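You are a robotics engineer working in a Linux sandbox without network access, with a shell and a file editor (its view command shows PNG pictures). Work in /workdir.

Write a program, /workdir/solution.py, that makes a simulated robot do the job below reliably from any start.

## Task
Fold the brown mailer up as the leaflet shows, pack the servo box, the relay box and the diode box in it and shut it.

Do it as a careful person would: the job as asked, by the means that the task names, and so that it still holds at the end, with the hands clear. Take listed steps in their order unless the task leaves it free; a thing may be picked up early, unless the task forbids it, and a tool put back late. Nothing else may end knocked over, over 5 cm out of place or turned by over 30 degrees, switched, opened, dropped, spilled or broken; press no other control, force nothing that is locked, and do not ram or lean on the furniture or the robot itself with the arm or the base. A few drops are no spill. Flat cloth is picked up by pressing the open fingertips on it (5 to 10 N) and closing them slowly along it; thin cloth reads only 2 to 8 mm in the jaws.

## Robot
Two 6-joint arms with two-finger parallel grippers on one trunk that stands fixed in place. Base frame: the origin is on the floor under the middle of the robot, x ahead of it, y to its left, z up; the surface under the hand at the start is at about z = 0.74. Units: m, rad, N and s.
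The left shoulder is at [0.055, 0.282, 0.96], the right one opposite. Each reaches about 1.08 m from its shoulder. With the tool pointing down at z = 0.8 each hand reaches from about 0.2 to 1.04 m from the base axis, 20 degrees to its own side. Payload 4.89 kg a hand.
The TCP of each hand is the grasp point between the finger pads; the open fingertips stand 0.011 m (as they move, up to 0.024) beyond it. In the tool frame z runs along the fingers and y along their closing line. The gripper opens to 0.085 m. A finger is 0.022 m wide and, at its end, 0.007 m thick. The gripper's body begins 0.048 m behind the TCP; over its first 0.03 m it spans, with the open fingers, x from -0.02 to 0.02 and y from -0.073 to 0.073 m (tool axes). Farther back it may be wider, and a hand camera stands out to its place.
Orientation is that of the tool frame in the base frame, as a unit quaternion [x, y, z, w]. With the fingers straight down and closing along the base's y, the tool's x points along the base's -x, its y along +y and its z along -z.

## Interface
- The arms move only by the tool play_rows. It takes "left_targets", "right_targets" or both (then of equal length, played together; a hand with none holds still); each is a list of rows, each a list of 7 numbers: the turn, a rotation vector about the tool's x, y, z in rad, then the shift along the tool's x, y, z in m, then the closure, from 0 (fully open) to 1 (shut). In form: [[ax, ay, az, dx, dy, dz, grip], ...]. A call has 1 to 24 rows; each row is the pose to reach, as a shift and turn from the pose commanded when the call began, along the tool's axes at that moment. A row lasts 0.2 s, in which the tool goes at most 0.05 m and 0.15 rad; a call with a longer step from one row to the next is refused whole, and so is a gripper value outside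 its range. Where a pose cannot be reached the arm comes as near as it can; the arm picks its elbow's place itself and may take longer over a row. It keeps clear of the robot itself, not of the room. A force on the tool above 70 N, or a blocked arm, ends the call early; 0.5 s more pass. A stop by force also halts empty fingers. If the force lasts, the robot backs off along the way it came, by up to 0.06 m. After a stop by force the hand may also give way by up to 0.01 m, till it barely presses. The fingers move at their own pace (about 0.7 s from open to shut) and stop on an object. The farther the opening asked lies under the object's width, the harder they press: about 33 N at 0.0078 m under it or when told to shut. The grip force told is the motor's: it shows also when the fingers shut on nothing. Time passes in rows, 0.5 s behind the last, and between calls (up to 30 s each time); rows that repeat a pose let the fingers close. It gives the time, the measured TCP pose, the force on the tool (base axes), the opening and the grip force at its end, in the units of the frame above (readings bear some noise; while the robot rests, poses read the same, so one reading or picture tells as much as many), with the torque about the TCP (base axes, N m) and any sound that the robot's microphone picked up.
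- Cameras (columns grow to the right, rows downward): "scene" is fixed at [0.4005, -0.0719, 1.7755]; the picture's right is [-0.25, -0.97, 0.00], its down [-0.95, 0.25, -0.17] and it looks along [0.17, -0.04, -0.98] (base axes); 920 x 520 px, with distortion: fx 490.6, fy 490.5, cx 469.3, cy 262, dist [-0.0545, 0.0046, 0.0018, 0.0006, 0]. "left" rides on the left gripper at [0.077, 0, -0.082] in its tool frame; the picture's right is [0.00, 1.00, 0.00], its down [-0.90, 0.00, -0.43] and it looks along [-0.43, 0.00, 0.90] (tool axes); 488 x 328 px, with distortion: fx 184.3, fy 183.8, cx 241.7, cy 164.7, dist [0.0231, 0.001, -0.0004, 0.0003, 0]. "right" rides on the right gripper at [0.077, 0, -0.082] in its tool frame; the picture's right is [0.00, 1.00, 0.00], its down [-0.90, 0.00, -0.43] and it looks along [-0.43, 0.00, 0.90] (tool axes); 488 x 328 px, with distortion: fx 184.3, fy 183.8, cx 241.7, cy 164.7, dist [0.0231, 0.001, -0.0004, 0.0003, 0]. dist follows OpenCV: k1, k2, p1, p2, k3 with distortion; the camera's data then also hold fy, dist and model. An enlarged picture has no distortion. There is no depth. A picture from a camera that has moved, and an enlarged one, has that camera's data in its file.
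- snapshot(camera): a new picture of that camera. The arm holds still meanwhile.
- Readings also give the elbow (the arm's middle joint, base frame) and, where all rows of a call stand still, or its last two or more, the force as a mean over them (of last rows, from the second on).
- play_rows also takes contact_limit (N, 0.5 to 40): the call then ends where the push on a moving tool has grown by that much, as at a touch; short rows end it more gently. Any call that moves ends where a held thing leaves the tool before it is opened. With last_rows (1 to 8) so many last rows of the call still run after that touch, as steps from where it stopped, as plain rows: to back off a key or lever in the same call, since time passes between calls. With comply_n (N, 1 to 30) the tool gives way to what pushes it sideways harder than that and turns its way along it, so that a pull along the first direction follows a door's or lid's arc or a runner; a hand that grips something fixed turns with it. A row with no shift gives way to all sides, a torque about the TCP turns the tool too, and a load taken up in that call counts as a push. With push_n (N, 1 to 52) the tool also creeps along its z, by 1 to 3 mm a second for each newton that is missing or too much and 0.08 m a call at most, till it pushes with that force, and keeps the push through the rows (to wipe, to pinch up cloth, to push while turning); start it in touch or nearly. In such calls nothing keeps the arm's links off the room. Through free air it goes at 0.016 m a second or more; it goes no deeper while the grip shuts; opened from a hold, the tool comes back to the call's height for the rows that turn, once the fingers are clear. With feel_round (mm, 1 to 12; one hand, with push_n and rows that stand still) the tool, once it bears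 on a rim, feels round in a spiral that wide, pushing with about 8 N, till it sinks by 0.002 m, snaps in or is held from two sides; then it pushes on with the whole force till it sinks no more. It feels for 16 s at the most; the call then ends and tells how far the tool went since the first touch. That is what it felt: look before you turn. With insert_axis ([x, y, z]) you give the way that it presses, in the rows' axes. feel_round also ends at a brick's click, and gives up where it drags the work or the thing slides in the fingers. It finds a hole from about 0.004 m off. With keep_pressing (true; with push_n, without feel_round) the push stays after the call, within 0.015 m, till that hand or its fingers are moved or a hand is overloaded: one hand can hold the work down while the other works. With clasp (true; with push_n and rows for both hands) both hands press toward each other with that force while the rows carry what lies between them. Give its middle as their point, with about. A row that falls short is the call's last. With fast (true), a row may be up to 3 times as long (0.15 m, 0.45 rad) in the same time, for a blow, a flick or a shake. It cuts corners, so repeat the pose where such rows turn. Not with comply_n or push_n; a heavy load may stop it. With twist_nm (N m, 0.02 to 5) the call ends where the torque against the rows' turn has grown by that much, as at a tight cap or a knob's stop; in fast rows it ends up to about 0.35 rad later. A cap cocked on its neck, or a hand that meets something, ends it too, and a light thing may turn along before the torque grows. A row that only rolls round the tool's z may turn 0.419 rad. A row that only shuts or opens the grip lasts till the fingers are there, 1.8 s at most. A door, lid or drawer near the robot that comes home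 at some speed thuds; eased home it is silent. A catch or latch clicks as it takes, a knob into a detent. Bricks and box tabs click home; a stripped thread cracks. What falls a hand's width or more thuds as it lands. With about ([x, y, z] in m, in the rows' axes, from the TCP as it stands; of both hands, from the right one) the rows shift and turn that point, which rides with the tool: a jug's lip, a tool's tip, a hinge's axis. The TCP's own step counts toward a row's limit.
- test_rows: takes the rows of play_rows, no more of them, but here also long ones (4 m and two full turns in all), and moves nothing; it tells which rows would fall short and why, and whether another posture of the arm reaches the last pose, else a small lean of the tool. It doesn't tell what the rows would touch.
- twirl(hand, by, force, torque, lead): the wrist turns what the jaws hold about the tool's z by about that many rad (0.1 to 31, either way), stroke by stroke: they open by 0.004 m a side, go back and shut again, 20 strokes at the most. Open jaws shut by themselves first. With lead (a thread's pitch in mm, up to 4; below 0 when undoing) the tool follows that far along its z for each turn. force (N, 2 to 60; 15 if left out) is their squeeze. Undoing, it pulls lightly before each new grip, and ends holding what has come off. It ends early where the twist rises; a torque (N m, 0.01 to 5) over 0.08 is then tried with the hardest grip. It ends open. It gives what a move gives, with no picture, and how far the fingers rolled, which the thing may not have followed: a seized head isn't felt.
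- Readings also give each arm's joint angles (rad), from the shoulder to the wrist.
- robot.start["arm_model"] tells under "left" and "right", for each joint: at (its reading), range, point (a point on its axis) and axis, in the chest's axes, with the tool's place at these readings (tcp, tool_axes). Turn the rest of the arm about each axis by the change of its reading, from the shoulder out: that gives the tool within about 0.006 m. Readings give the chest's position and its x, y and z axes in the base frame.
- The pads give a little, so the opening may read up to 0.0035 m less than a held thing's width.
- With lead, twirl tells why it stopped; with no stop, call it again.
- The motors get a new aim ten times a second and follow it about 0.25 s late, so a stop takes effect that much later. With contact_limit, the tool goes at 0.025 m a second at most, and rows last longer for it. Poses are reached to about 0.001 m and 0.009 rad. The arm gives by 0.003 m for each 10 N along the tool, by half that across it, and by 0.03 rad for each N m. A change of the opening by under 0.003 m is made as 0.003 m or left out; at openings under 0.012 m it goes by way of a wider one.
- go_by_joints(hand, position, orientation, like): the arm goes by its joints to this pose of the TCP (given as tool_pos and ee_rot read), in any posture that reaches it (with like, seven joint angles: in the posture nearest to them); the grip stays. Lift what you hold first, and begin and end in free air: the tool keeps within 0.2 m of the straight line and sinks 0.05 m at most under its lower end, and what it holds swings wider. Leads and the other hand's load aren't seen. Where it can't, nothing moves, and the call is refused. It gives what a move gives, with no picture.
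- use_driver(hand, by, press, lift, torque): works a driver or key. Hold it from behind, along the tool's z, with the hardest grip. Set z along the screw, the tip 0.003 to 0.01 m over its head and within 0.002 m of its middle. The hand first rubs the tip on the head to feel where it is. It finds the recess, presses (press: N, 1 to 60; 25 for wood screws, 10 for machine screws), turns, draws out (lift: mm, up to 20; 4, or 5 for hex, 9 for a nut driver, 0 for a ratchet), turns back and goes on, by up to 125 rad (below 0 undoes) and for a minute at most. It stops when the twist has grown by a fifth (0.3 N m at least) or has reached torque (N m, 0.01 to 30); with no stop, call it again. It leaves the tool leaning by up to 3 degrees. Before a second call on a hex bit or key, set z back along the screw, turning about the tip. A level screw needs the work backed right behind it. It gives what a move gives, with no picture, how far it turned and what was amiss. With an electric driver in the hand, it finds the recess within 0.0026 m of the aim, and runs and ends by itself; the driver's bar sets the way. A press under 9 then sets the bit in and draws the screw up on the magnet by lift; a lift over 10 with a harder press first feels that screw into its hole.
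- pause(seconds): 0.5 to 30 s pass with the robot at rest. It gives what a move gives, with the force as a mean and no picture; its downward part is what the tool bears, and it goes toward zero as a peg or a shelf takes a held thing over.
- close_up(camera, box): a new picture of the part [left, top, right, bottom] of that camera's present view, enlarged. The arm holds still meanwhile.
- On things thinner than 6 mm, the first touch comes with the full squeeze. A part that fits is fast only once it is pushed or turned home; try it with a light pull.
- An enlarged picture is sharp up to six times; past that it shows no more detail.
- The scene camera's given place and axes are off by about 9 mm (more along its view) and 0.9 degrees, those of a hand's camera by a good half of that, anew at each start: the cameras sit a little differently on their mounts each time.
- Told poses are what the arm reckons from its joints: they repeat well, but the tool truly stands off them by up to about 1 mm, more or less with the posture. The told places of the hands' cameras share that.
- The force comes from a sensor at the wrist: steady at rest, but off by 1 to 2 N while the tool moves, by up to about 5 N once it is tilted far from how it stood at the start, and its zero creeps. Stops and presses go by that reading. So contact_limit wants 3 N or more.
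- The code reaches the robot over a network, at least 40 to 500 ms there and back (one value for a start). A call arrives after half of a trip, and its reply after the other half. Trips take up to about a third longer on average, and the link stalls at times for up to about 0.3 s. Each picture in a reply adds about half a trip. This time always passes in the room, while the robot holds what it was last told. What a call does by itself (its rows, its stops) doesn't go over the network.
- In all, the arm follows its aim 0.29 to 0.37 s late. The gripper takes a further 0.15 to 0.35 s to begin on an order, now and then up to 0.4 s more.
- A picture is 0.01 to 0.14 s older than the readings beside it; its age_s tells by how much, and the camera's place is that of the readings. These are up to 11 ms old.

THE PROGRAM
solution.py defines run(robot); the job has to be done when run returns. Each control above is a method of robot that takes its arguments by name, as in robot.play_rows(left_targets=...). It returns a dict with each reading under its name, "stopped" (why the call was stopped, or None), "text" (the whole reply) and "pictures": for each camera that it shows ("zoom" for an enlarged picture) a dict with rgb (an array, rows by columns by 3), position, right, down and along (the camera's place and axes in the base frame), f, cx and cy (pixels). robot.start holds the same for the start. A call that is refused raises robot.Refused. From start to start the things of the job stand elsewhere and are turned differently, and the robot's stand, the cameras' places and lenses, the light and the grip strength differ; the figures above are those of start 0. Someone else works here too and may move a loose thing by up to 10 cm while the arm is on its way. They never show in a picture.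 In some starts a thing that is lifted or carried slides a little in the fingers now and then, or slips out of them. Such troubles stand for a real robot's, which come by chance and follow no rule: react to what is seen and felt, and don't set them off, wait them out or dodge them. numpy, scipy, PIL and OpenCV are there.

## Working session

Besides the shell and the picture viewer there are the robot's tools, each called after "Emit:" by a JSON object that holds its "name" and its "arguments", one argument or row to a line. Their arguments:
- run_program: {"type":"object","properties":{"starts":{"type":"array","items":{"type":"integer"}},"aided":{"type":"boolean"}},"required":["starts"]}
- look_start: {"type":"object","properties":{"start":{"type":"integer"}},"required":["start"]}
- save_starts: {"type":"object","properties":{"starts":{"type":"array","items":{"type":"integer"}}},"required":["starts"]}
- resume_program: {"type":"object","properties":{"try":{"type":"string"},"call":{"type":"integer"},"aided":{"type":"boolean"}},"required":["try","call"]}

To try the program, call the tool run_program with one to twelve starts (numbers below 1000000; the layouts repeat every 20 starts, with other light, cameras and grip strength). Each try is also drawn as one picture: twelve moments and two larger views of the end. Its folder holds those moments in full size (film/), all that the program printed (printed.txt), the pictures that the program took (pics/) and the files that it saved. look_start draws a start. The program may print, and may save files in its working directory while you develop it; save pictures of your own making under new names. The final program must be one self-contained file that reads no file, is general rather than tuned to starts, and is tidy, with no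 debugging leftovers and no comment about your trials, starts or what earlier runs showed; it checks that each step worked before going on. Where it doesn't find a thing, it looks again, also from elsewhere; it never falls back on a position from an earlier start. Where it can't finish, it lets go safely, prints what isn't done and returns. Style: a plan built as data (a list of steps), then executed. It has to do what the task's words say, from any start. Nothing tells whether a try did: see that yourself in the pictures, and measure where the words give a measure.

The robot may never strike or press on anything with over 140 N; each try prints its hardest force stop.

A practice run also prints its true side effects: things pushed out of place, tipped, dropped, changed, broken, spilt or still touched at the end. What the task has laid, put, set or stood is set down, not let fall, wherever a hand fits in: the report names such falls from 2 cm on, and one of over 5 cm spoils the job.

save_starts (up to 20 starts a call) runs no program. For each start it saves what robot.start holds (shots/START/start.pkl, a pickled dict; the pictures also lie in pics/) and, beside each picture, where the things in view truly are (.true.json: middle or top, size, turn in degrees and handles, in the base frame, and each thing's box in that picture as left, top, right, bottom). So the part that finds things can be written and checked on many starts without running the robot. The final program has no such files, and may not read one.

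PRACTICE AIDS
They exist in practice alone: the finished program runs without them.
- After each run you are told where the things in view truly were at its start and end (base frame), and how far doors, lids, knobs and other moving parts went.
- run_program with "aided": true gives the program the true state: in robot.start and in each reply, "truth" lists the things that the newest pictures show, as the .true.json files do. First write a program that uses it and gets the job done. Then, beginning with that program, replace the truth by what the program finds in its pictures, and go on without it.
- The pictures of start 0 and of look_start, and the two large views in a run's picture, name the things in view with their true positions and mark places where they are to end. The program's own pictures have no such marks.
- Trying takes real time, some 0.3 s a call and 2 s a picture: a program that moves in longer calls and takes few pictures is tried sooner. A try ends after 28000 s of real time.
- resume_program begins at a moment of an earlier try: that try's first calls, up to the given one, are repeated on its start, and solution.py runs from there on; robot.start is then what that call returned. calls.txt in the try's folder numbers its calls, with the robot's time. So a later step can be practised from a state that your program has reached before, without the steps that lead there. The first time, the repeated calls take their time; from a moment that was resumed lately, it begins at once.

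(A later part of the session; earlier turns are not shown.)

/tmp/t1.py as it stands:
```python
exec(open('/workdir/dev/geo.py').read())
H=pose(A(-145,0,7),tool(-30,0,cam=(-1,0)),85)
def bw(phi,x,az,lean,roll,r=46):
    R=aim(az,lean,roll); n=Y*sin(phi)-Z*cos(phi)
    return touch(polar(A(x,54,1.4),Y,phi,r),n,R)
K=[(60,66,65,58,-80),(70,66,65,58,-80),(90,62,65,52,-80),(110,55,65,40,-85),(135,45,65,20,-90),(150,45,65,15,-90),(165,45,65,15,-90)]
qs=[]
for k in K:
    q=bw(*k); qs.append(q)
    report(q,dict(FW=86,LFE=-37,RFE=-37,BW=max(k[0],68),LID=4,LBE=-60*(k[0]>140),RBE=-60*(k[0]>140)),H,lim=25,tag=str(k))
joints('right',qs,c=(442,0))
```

View /workdir/v/m.png

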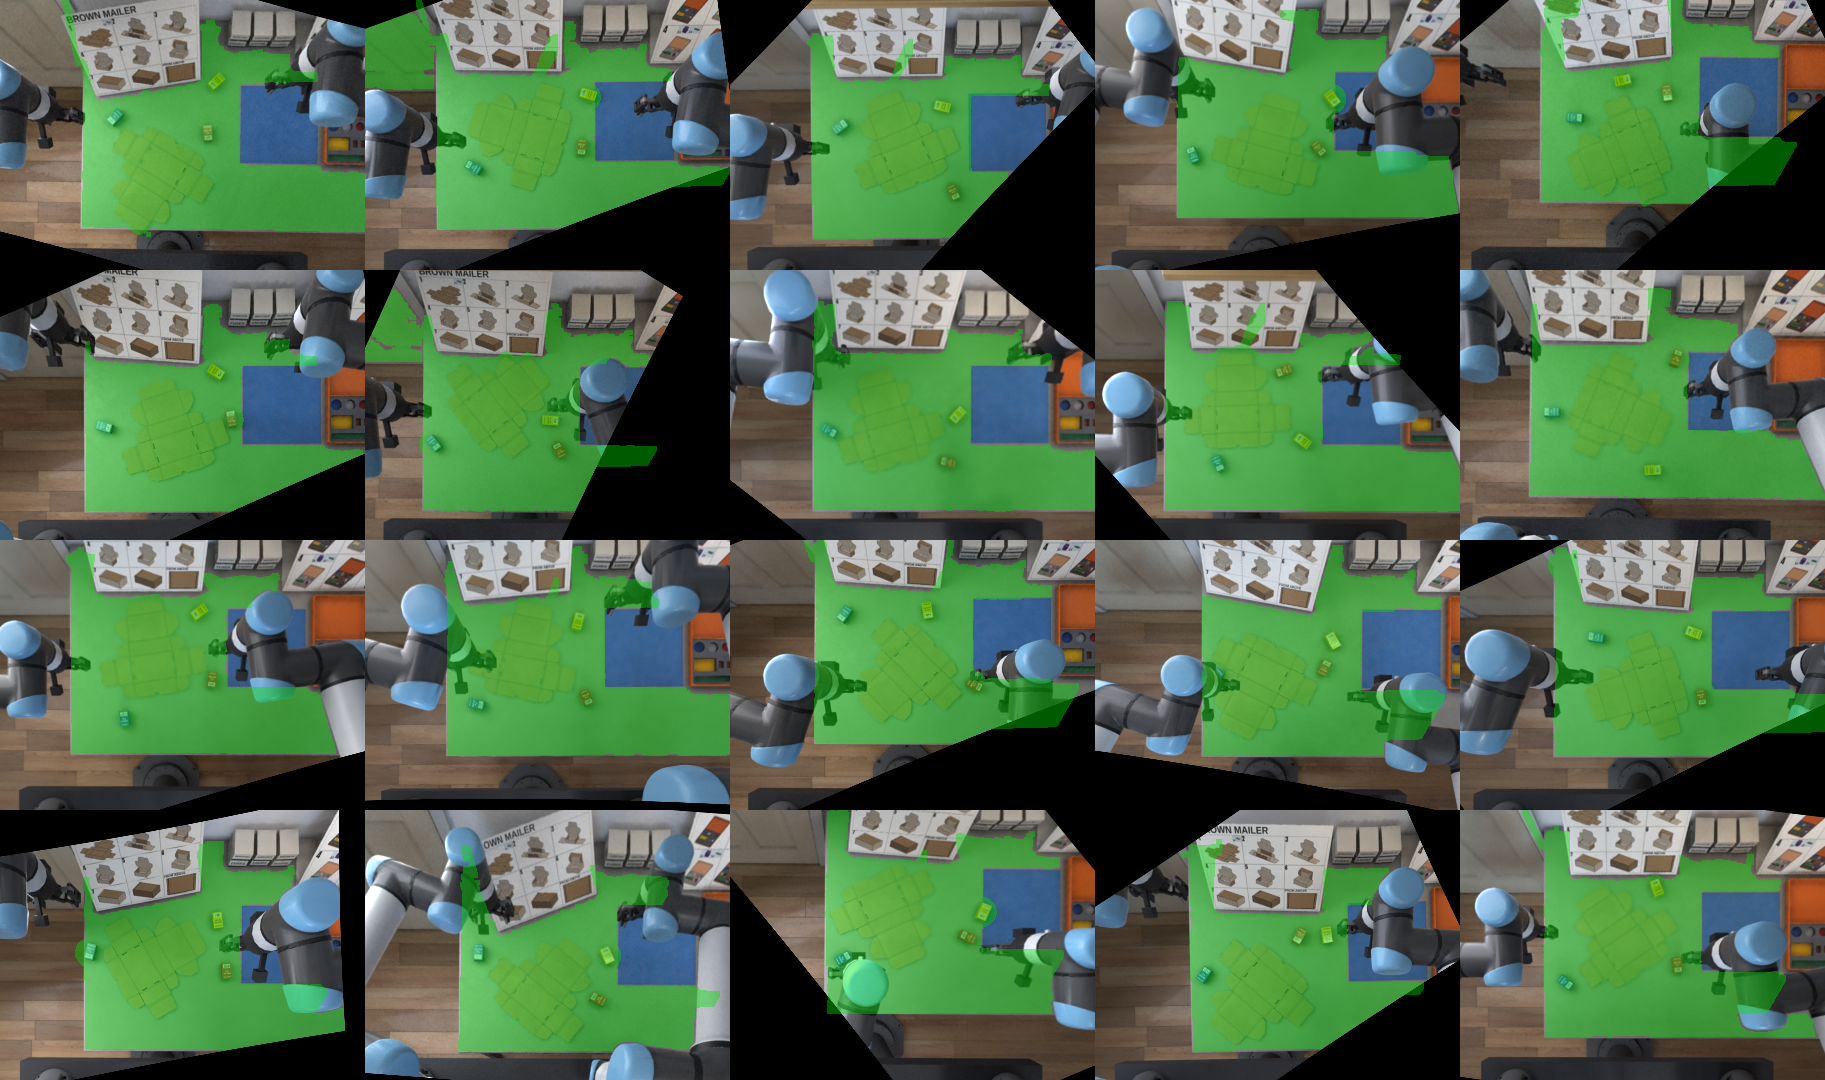

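```bash
cd /workdir; ls; ls src dev; cat src/a_base.py src/b_model.py
```

```text
__pycache__
dev
pics
runs
shots
solution.py
src
start0
v
dev:
e1.py
e2.py
e3.py
e4.py
e5.py
e6.py
e7.py
e8.py
geo.py
lib.py
lib_old.py
load.py
mk.sh
model.py
mont.py
off.py
s1.py
s2.py
s3.py
s4.py
s5.py
t1.py

src:
a_base.py
b_model.py
c_eyes.py
"""Fold a roll-end mailer, pack three small boxes in it and shut it.

Lengths are in mm and angles in degrees. The mailer's frame lies on the table under the middle
of its floor: x runs to its right side, y toward its lid, z up. Folded card springs back, so
each crease is folded well past the angle at which it is to rest. One hand works while the
other holds the mailer down.
"""
import re
from collections import namedtuple

import cv2
import numpy as np
from scipy import ndimage
from scipy.spatial.transform import Rotation

X, Y, Z = np.eye(3)
HANDS = ('left', 'right')
SIDE = {'left': -1, 'right': 1}
OTHER = {'left': 'right', 'right': 'left'}
TABLE = 740.0
OPEN = 85.0
PAD_WIDTH, PAD_THICKNESS = 22.0, 7.0


class Trouble(Exception):
    """A step did not go as it should."""


# ---------------------------------------------------------------- geometry

def vec(*values):
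    return np.array(values, float)


def sin(angle):
    return np.sin(np.radians(angle))


def cos(angle):
    return np.cos(np.radians(angle))


def wrap(angle, period=360):
    return (angle + period / 2) % period - period / 2


def unit(v):
    return v / np.linalg.norm(v)


def turn(axis, angle):
    return cv2.Rodrigues(unit(axis) * np.radians(angle))[0]


def tool_axes(along, camera):
    """The tool's axes with the fingers pointing `along` and its camera toward `camera`."""
    z = unit(along)
    x = unit(camera - z * (camera @ z))
    return np.c_[x, np.cross(z, x), z]


def leaning(x=0, y=0, camera=(0, -1)):
    """Fingers down, the hand's body leaning by these angles toward x and y."""
    return tool_axes(-vec(sin(x) / cos(x), sin(y) / cos(y), 1), vec(*camera, 0))


def tip_length(opening):
    """How far the fingertips stand beyond the TCP."""
    return np.sqrt(57.2 ** 2 - (opening / 2 - 6.2) ** 2) - 32.9


class Pose(namedtuple('Pose', 'tcp axes opening')):
    @classmethod
    def of_tip(cls, tip, axes, opening=0.0):
        return cls(tip - axes[:, 2] * tip_length(opening), axes, opening)

    @property
    def tip(self):
        return self.tcp + self.axes[:, 2] * tip_length(min(self.opening, OPEN))

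    def shifted(self, shift):
        return self._replace(tcp=self.tcp + shift)

    def raised(self, height):
        return self.shifted(Z * height)

    def opened(self, opening):
        return self._replace(opening=opening)

    def turn_to(self, goal):
        return Rotation.from_matrix(self.axes.T @ goal.axes).as_rotvec()

    def toward(self, goal, part):
        return Pose(self.tcp + (goal.tcp - self.tcp) * part,
                    self.axes @ cv2.Rodrigues(self.turn_to(goal) * part)[0],
                    self.opening + (goal.opening - self.opening) * part)


DOWN = leaning(camera=(-1, 0))


# ---------------------------------------------------------------- arms

class Arms:
    """Plays paths of base-frame poses and keeps track of what is commanded and measured."""

    ROWS, TURN = 24, 0.145

    def __init__(self, robot):
        self.robot = robot
        self.measured, self.force = {}, {}
        self.clicks = 0
        self.read(robot.start)
        self.aim = {hand: pose.opened(min(pose.opening, OPEN)) for hand, pose in self.measured.items()}

    def read(self, reply):
        for hand in HANDS:
            self.measured[hand] = Pose(np.array(reply[hand + '_tool_pos']) * 1000,
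                                       Rotation.from_quat(reply[hand + '_ee_rot']).as_matrix(),
                                       reply[hand + '_gripper_width'] * 1000)
            self.force[hand] = np.array(reply[hand + '_ft_force'])
        self.clicks += sum(line.count('click') for line in reply['text'].splitlines() if 'heard' in line)

    def resync(self, hand):
        self.aim[hand] = self.measured[hand].opened(self.aim[hand].opening)

    def rows_through(self, paths, step):
        """Cut the paths into rows of at most `step`; each row holds a pose for each hand."""
        rows, here = [], {hand: self.aim[hand] for hand in paths}
        for goals in zip(*paths.values()):
            goals = dict(zip(paths, goals))
            count = max(int(np.ceil(max(1, np.linalg.norm(goal.tcp - here[hand].tcp) / step,
                                        np.linalg.norm(here[hand].turn_to(goal)) / self.TURN)))
                        for hand, goal in goals.items())
            rows += [{hand: here[hand].toward(goals[hand], (i + 1) / count) for hand in paths}
                     for i in range(count)]
            here = goals
        return rows

    def target(self, hand, pose):
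        aim = self.aim[hand]
        shift = aim.axes.T @ (pose.tcp - aim.tcp) / 1000
        return [float(v) for v in (*aim.turn_to(pose), *shift, np.clip(1 - pose.opening / OPEN, 0, 1))]

    def move(self, paths, step=45, free=False, carrying=False, **options):
        """Follow a list of poses with each given hand; `free` says that they end in free air."""
        rows = self.rows_through(paths, step)
        restarts = 0
        while rows:
            played, rows = rows[:self.ROWS], rows[self.ROWS:]
            targets = {hand + '_targets': [self.target(hand, row[hand]) for row in played] for hand in paths}
            reply = self.robot.play_rows(**targets, **options)
            self.read(reply)
            self.aim.update(played[-1])
            stopped = reply['stopped']
            if stopped:
                for hand in paths:
                    self.resync(hand)
                restarts += 1
                if carrying or 'left the tool' not in stopped or restarts > 3:
                    raise Trouble(stopped)
                rest = played[int(re.search(r'row (\d+)', stopped)[1]) - 1:] + rows
                rows = self.rows_through({hand: [row[hand] for row in rest] for hand in paths}, 45)
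        for hand in paths:
            miss = np.linalg.norm(self.measured[hand].tcp - self.aim[hand].tcp)
            if free or options:
                self.resync(hand)
            if miss > 40:
                self.resync(hand)
                raise Trouble(f'the {hand} arm fell {miss:.0f} mm short')


# ---------------------------------------------------------------- the mailer

CARD = 2.8
WALL_TOP = 61.2
LID_HINGE = vec(0, 55, 59.4)
LID_DEPTH = 104.6
Panel = namedtuple('Panel', 'parent hinge axis outline')


def make_panels():
    """The panels of the flat blank, parents first."""
    def panel(parent, hinge, outward, outline):
        outline = np.array([(x, y, CARD / 2) for x, y in outline], float)
        return Panel(parent, vec(*hinge, CARD / 2), np.cross(vec(*outward, 0), Z), outline)

    def symmetric(half):
        return half + [(-x, y) for x, y in reversed(half)]

    panels = {
        'floor': panel(None, (0, 0), (0, 1), symmetric([(88, -54), (88, 54)])),
        'front wall': panel('floor', (0, -54), (0, -1),
                            symmetric([(4, -102), (10, -111.3), (85, -111.3), (85, -54)])),
        'back wall': panel('floor', (0, 54), (0, 1), symmetric([(85, 54), (85, 112)])),
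        'lid': panel('back wall', (0, 112), (0, 1), symmetric([(77, 112), (77, 216.6)])),
        'tuck flap': panel('lid', (0, 216.6), (0, 1),
                           symmetric([(70, 216.6), (70, 248), (64, 262), (50, 267.8)])),
    }
    ear = [(85, 57), (134.5, 57), (134.5, 95), (110, 109), (85, 109)]
    for hand, s in SIDE.items():
        for name, parent, hinge, outline in (
                ('front ear', 'front wall', 85, [(x, -y) for x, y in ear]),
                ('back ear', 'back wall', 85, ear),
                ('outer wall', 'floor', 88, [(88, -55.5), (146.4, -55.5), (146.4, 55.5), (88, 55.5)]),
                ('wall top', hand + ' outer wall', 146.4, [(146.4, -52), (153.3, -52), (153.3, 52), (146.4, 52)]),
                ('inner wall', hand + ' wall top', 153.3, [(153.3, -51), (210, -48), (210, 48), (153.3, 51)]),
                ('wing', 'lid', 77, [(77, 114), (85, 114.5), (100, 124), (115, 142), (126, 160), (126, 194),
                                     (77, 210)])):
            panels[f'{hand} {name}'] = panel(parent, (s * hinge, 0), (s, 0), [(s * x, y) for x, y in outline])
    return panels


PANELS = make_panels()
STATE = ('x', 'y', 'yaw', *list(PANELS)[1:])


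def placements(state):
    """For each panel, the turn and shift that take it from the flat blank to the base frame."""
    placed = {'floor': (turn(Z, state['yaw']), vec(state['x'], state['y'], TABLE))}
    for name, panel in list(PANELS.items())[1:]:
        axes, shift = placed[panel.parent]
        fold = turn(panel.axis, state[name])
        placed[name] = axes @ fold, shift + axes @ (panel.hinge - fold @ panel.hinge)
    return placed


def outlines(state):
    return [PANELS[name].outline @ axes.T + shift for name, (axes, shift) in placements(state).items()]


def flat_blank(x, y, yaw):
    return {**dict.fromkeys(STATE, 0.0), 'x': x, 'y': y, 'yaw': yaw}
```

```bash
cd /workdir; cat src/c_eyes.py dev/load.py dev/t1.py
```

```text
# ---------------------------------------------------------------- pictures

CARD_COLOUR = (32, 10, 0.18)     # hue, its range, least saturation
BOX_COLOURS = {'servo box': (229, 12, 0.25), 'relay box': (-2, 15, 0.3), 'diode box': (49, 10, 0.3)}
BOX_SIZES = ((36, 62, 21), (21, 62, 36), (21, 36, 62))     # lying flat, on a side, on an end
CELL = 4.0
GRID = np.stack([*np.mgrid[80:1160:CELL, -800:660:CELL], np.full((270, 365), TABLE)], -1)
Box = namedtuple('Box', 'x y yaw size fit')


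class View:
    """One picture with its camera; `mount` is the camera's turn (rad) and shift from its told place."""

    def __init__(self, camera, picture, mount):
        self.camera, self.mount = camera, mount
        self.place = np.array(picture['position']) * 1000
        self.axes = np.c_[picture['right'], picture['down'], picture['along']]
        self.focal = vec(picture['f'], picture.get('fy', picture['f']))
        self.centre = vec(picture['cx'], picture['cy'])
        self.distortion = picture.get('dist', np.zeros(5))
        rgb = picture['rgb'].astype(np.float32)
        grey = self.grey_of(rgb)
        self.rgb = cv2.GaussianBlur(rgb, (0, 0), 0.7) / grey
        self.hue, self.saturation, _ = cv2.split(cv2.cvtColor(self.rgb, cv2.COLOR_RGB2HSV))
        self.brightness = self.rgb.mean(2)
        self.card = self.coloured(*CARD_COLOUR) - 1.0 * ((self.saturation < 0.16) & (self.brightness > 0.35))

    @staticmethod
    def grey_of(rgb):
        """The colour of the grey table, as this camera shows it."""
        pixels = rgb[::4, ::4].reshape(-1, 3) + 1
        pixels = pixels[pixels.mean(1) > 0.7 * np.median(pixels)]
        tint = pixels / pixels.mean(1, keepdims=True)
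        grey = np.ones(3)
        for width in (0.2, 0.1, 0.05):
            near = np.abs(tint - grey).max(1) < width
            if near.any():
                grey, colour = np.median(tint[near], 0), np.median(pixels[near], 0)
        return (grey * colour.mean()).astype(np.float32)

    def coloured(self, hue, hue_range, saturation):
        return (abs(wrap(self.hue - hue)) < hue_range) & (self.saturation > saturation) & (self.brightness > 0.1)

    def covered(self, polygons):
        """The pixels that these base-frame polygons cover."""
        mask = np.zeros(self.hue.shape, np.uint8)
        for polygon in polygons:
            cv2.fillPoly(mask, [np.round(self.project(polygon) * 16).astype(np.int32)], 1, shift=4)
        return mask

    def on_plane(self, pixel, height):
        ray = self.axes @ vec(*(pixel - self.centre) / self.focal, 1)
        return self.place + ray * (height - self.place[2]) / min(ray[2], -0.01)

    def project(self, points, mount=None):
        mount = self.mount if mount is None else mount
        local = ((points - self.place) @ self.axes - mount[3:]) @ cv2.Rodrigues(mount[:3])[0]
        depth = np.maximum(local[..., 2], 0.25 * np.linalg.norm(local[..., :2], axis=-1) + 1)
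        x, y = local[..., 0] / depth, local[..., 1] / depth
        k1, k2, p1, p2, k3 = self.distortion
        r2 = np.minimum(x * x + y * y, 3)
        scale = 1 + r2 * (k1 + r2 * (k2 + r2 * k3))
        return np.stack([x * scale + 2 * p1 * x * y + p2 * (r2 + 2 * x * x),
                         y * scale + p1 * (r2 + 2 * y * y) + 2 * p2 * x * y], -1) * self.focal + self.centre


def sample(image, pixels):
    return cv2.remap(image.astype(np.float32), pixels.astype(np.float32), None, cv2.INTER_LINEAR)


def climb(score, start, steps, halvings):
    """Pattern search for the highest score; returns the place and the score."""
    place, best = np.array(start, float), score(start)
    moves = np.diag(steps).astype(float)
    for _ in range(halvings + 1):
        better = True
        while better:
            better = False
            for move in (*moves, *-moves):
                value = score(place + move)
                if value > best:
                    place, best, better = place + move, value, True
        moves /= 2
    return place, best


# ---------------------------------------------------------------- finding the mailer

def agreement(views, state):
    """Card pixels less table pixels under the mailer's silhouette."""
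    polygons = outlines(state)
    return sum(cv2.mean(view.card, mask)[0] * cv2.countNonZero(mask)
               for view in views for mask in [view.covered(polygons)])


def footprint(state):
    """The cells of the table's grid that the mailer covers."""
    mask = np.zeros(GRID.shape[:2], np.uint8)
    for polygon in outlines(state):
        cv2.fillPoly(mask, [np.round((polygon - GRID[0, 0])[:, 1::-1] / CELL).astype(np.int32)], 1)
    return mask


def blank_stencil(yaw):
    """The flat blank's footprint, with the middle of its floor at the stencil's middle."""
    return footprint(flat_blank(*GRID[75, 75, :2], yaw))[:151, :151]


def search_blank(views):
    """Search the whole table for the flat blank; returns its state and how well it fits."""
    seen = np.array([sample(view.card, view.project(GRID)) for view in views])
    card = (seen.sum(0) / np.maximum(abs(seen).sum(0), 1)).astype(np.float32)
    best = None, -1
    for yaw in range(0, 360, 5):
        stencil = blank_stencil(yaw).astype(np.float32)
        rim = cv2.dilate(stencil, np.ones((11, 11))) - stencil
        match = cv2.filter2D(card, -1, stencil / stencil.sum() - rim / rim.sum(), borderType=cv2.BORDER_CONSTANT)
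        cell = np.unravel_index(match.argmax(), match.shape)
        if match[cell] / 2 > best[1]:
            best = flat_blank(*GRID[cell][:2], wrap(yaw)), match[cell] / 2
    return best


def make_edge_points():
    """Points along each panel's outline, each with two neighbours: along the edge and on the card's face."""
    points = {}
    for name, panel in PANELS.items():
        triples = []
        for a, b in zip(panel.outline, np.roll(panel.outline, -1, 0)):
            count = int(np.linalg.norm(b - a) / 5)
            for i in range(count):
                point = a + (b - a) * (i + 0.5) / count
                triples.append([point, point + unit(b - a), point + Z * CARD / 2])
        points[name] = np.array(triples)
    return points


EDGE_POINTS = make_edge_points()


def edge_points(state):
    return np.vstack([EDGE_POINTS[name] @ axes.T + shift for name, (axes, shift) in placements(state).items()])


def match_edges(view, state, reach):
    """Find the silhouette near the model's: the points used, their outward normals and where the edge lies."""
    point, ahead, face = view.project(edge_points(state)).swapaxes(0, 1)
    normal = (ahead - point)[:, ::-1] * (1, -1)
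    normal /= np.linalg.norm(normal, axis=1, keepdims=True) + 1e-9

    def across(image, offsets):
        return sample(image, point[:, None] + normal[:, None] * np.reshape(offsets, (-1, 1)))

    before, after = across(view.covered(outlines(state)), (-3, 3)).T
    normal *= np.where(after > before, -1, 1)[:, None]
    thickness = abs(((face - point) * normal).sum(1))
    point = point + normal * thickness[:, None]
    offsets = np.arange(-reach - 3, reach + 4)
    step = ndimage.correlate1d(across(view.card, offsets), vec(1, 1, 1, 0, -1, -1, -1) / 3)[:, 3:-3]
    best = (step - 0.03 * abs(offsets[3:-3])).argmax(1)
    point = point + normal * (best - reach)[:, None]
    warmth = across(view.rgb[..., 0] - view.rgb[..., 2], np.arange(-3, 4))
    inside, outside = warmth[:, :1], warmth[:, -1:]
    shift = np.clip((warmth - outside) / np.maximum(inside - outside, 0.02), 0, 1).sum(1) - 3.5
    used = (abs(before - after) > 0.9) & (step.max(1) > 1.4)
    return used, normal[used], (point + normal * (shift - thickness)[:, None])[used]


def fit_edges(views, state, spread, cameras=()):
    """Refine the entries of the state named in `spread`, and the mounts of `cameras`, on the silhouette.

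    `spread` gives each entry's expected error. Returns the new state and how many edge points fit.
    """
    names = list(spread)
    mounts = {view.camera: view.mount for view in views}
    start = np.concatenate([[state[name] for name in names], np.zeros(6 * len(cameras) + 1)])
    prior = np.concatenate([list(spread.values()), np.tile([0.015] * 3 + [8] * 3, len(cameras)), [0.5]])
    values = np.concatenate([start[:len(names)], *(mounts[camera] for camera in cameras), [0]])

    def unpack(values):
        moved = dict(zip(cameras, values[len(names):-1].reshape(-1, 6)))
        return {**state, **dict(zip(names, values))}, {**mounts, **moved}

    def residuals(values):
        trial, trial_mounts = unpack(values)
        points = edge_points(trial)[:, 0]
        return np.concatenate([((view.project(points[used], trial_mounts[view.camera]) - seen) * normal).sum(1)
                               + values[-1] for view, (used, normal, seen) in zip(views, matches)])

    for reach in (10, 10, 6, 4, 3):
        matches = [match_edges(view, unpack(values)[0], reach) for view in views]
        error = residuals(values)
        slope = np.array([residuals(values + move) - error for move in np.diag(prior) / 100]).T * 100
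        move = np.zeros(len(values))
        for _ in range(4):
            weight = 0.3 / (1 + ((error + slope @ move) * 4 / reach) ** 2)
            move = -np.linalg.solve(slope.T * weight @ slope + np.eye(len(values)),
                                    slope.T @ (weight * error) + (values - start) / prior)
        values += move * prior
        for camera in cameras:
            mounts[camera][:] = unpack(values)[1][camera]
    return unpack(values)[0], int((abs(residuals(values)) < 1.5).sum())


# ---------------------------------------------------------------- finding boxes and free table

def box_corners(x, y, yaw, size, base=TABLE):
    corners = np.array([(a, b, c) for a in (-0.5, 0.5) for b in (-0.5, 0.5) for c in (0, 1)]) * size
    return corners @ turn(Z, yaw).T + (x, y, base)


def find_boxes(view, name, near, radius):
    """The things of this box's colour and shape within `radius` of `near`."""
    mask = cv2.morphologyEx(view.coloured(*BOX_COLOURS[name]).astype(np.uint8), cv2.MORPH_CLOSE, np.ones((3, 3)))
    mask = cv2.morphologyEx(mask, cv2.MORPH_OPEN, np.ones((2, 2)), anchor=(0, 0))
    found = []
    for contour in cv2.findContours(mask, cv2.RETR_EXTERNAL, cv2.CHAIN_APPROX_SIMPLE)[0]:
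        hull = cv2.convexHull(contour).astype(np.float32)
        place = view.on_plane(hull.mean((0, 1)), TABLE + 15)[:2]
        if cv2.contourArea(hull) < 80 or np.linalg.norm(place - near) > radius:
            continue
        fits = []
        for size in BOX_SIZES:
            def overlap(where):
                model = cv2.convexHull(view.project(box_corners(*where, size)).astype(np.float32))
                shared = cv2.intersectConvexConvex(model, hull)[0]
                return shared / (cv2.contourArea(model) + cv2.contourArea(hull) - shared)

            start = max(((*place, yaw) for yaw in range(0, 180, 15)), key=overlap)
            where, fit = climb(overlap, start, (8, 8, 8), 4)
            fits.append(Box(*where, size, fit - 0.04 * BOX_SIZES.index(size)))
        found.append(max(fits, key=lambda box: box.fit))
    return [box for box in found if box.fit > 0.75]


def free_table(views, state, boxes):
    """The cells of the grid that are bare table, or hold only the mailer or one of the boxes."""
    own = ndimage.binary_dilation(footprint(state), iterations=5)
    for box in boxes:
        own |= np.hypot(GRID[..., 0] - box.x, GRID[..., 1] - box.y) < 60
    free = own.copy()
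    for view in views:
        shade = np.log(cv2.GaussianBlur(view.brightness, (0, 0), 1.2) + 0.05)
        plain = (np.hypot(*np.gradient(shade)) < 0.025) & (view.saturation < 0.2) & (view.brightness > 0.4)
        plain = ndimage.binary_opening((sample(plain, view.project(GRID)) > 0.9) | own, np.ones((5, 5)))
        free |= ndimage.binary_propagation(footprint(state) > 0, mask=plain)
    return ndimage.binary_fill_holes(free)
import json,pickle,glob,sys,time,os
from PIL import Image
for f in sorted(glob.glob('/workdir/src/[a-z]_*.py')): exec(compile(open(f).read(),f,'exec'))
np.set_printoptions(precision=2,suppress=True,linewidth=200)
def shot(s):
    st=pickle.load(open(f'/workdir/shots/{s}/start.pkl','rb')); T={}
    for f in glob.glob(f'/workdir/shots/{s}/pics/*.true.json'):
        d=json.load(open(f)); T.update({t['name']:t for t in (d.get('things',d) if isinstance(d,dict) else d)})
    return st,T
def picfile(f):
    d=json.load(open(f[:-4]+'.json')); d['rgb']=np.array(Image.open(f).convert('RGB')); return d
def grid(ims,cols,out='/workdir/v/m.png'):
    h=max(i.shape[0] for i in ims); w=max(i.shape[1] for i in ims); rows=-(-len(ims)//cols); o=np.zeros((rows*h,cols*w,3),np.uint8)
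    for k,i in enumerate(ims): o[k//cols*h:k//cols*h+i.shape[0],k%cols*w:k%cols*w+i.shape[1]]=i if i.ndim==3 else i[...,None]
    Image.fromarray(o).save(out)
exec(open('/workdir/dev/load.py').read())
ims=[]
for s in range(20):
    t0=time.time(); st,T=shot(s); m=T['brown mailer']; tr=np.array([m['centre'][0]*1000,m['centre'][1]*1000,m['yaw']])
    V=[View(c,st['pictures'][c],np.zeros(6)) for c in ('scene','left','right')]
    state,q=search_blank(V); e=lambda st: np.array([st['x']-tr[0],st['y']-tr[1],wrap(st['yaw']-tr[2])]); e0=e(state); t1=time.time()
    state,n=fit_edges(V[1:],state,dict(x=20,y=20,yaw=5)); e1=e(state)
    V[0].mount[:2]=climb(lambda m: (V[0].mount.__setitem__(slice(0,2),m),agreement(V[:1],state))[1],(0,0),(.01,.01),2)[0]
    state,n=fit_edges(V,state,dict(x=20,y=20,yaw=5),('scene',)); t2=time.time()
    out=[]; B=[]
    for name in BOX_COLOURS:
        t=T[name]; r=[]
        for v in V:
            f=find_boxes(v,name,vec(state['x'],state['y']),550)
            r.append('/'.join(f"{np.hypot(b.x-t['centre'][0]*1000,b.y-t['centre'][1]*1000):.0f},{wrap(b.yaw-t['yaw'],180):.0f},{b.fit:.2f}"+'!'*BOX_SIZES.index(b.size) for b in f) or '-')
        out.append(' '.join(r)); B.append(Box(t['centre'][0]*1000,t['centre'][1]*1000,0,0,0))
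    print(s,round(q,2),e0,e1,n,'|',' | '.join(out),np.round([t1-t0,t2-t1,time.time()-t2],1))
    F=free_table(V,state,B); im=np.clip(cv2.remap(V[0].rgb,V[0].project(GRID).astype(np.float32),None,1)*130,0,255); im[F]=im[F]*.6+[0,90,0]; ims.append(im[::-1,::-1].astype(np.uint8))
grid(ims,5)
```

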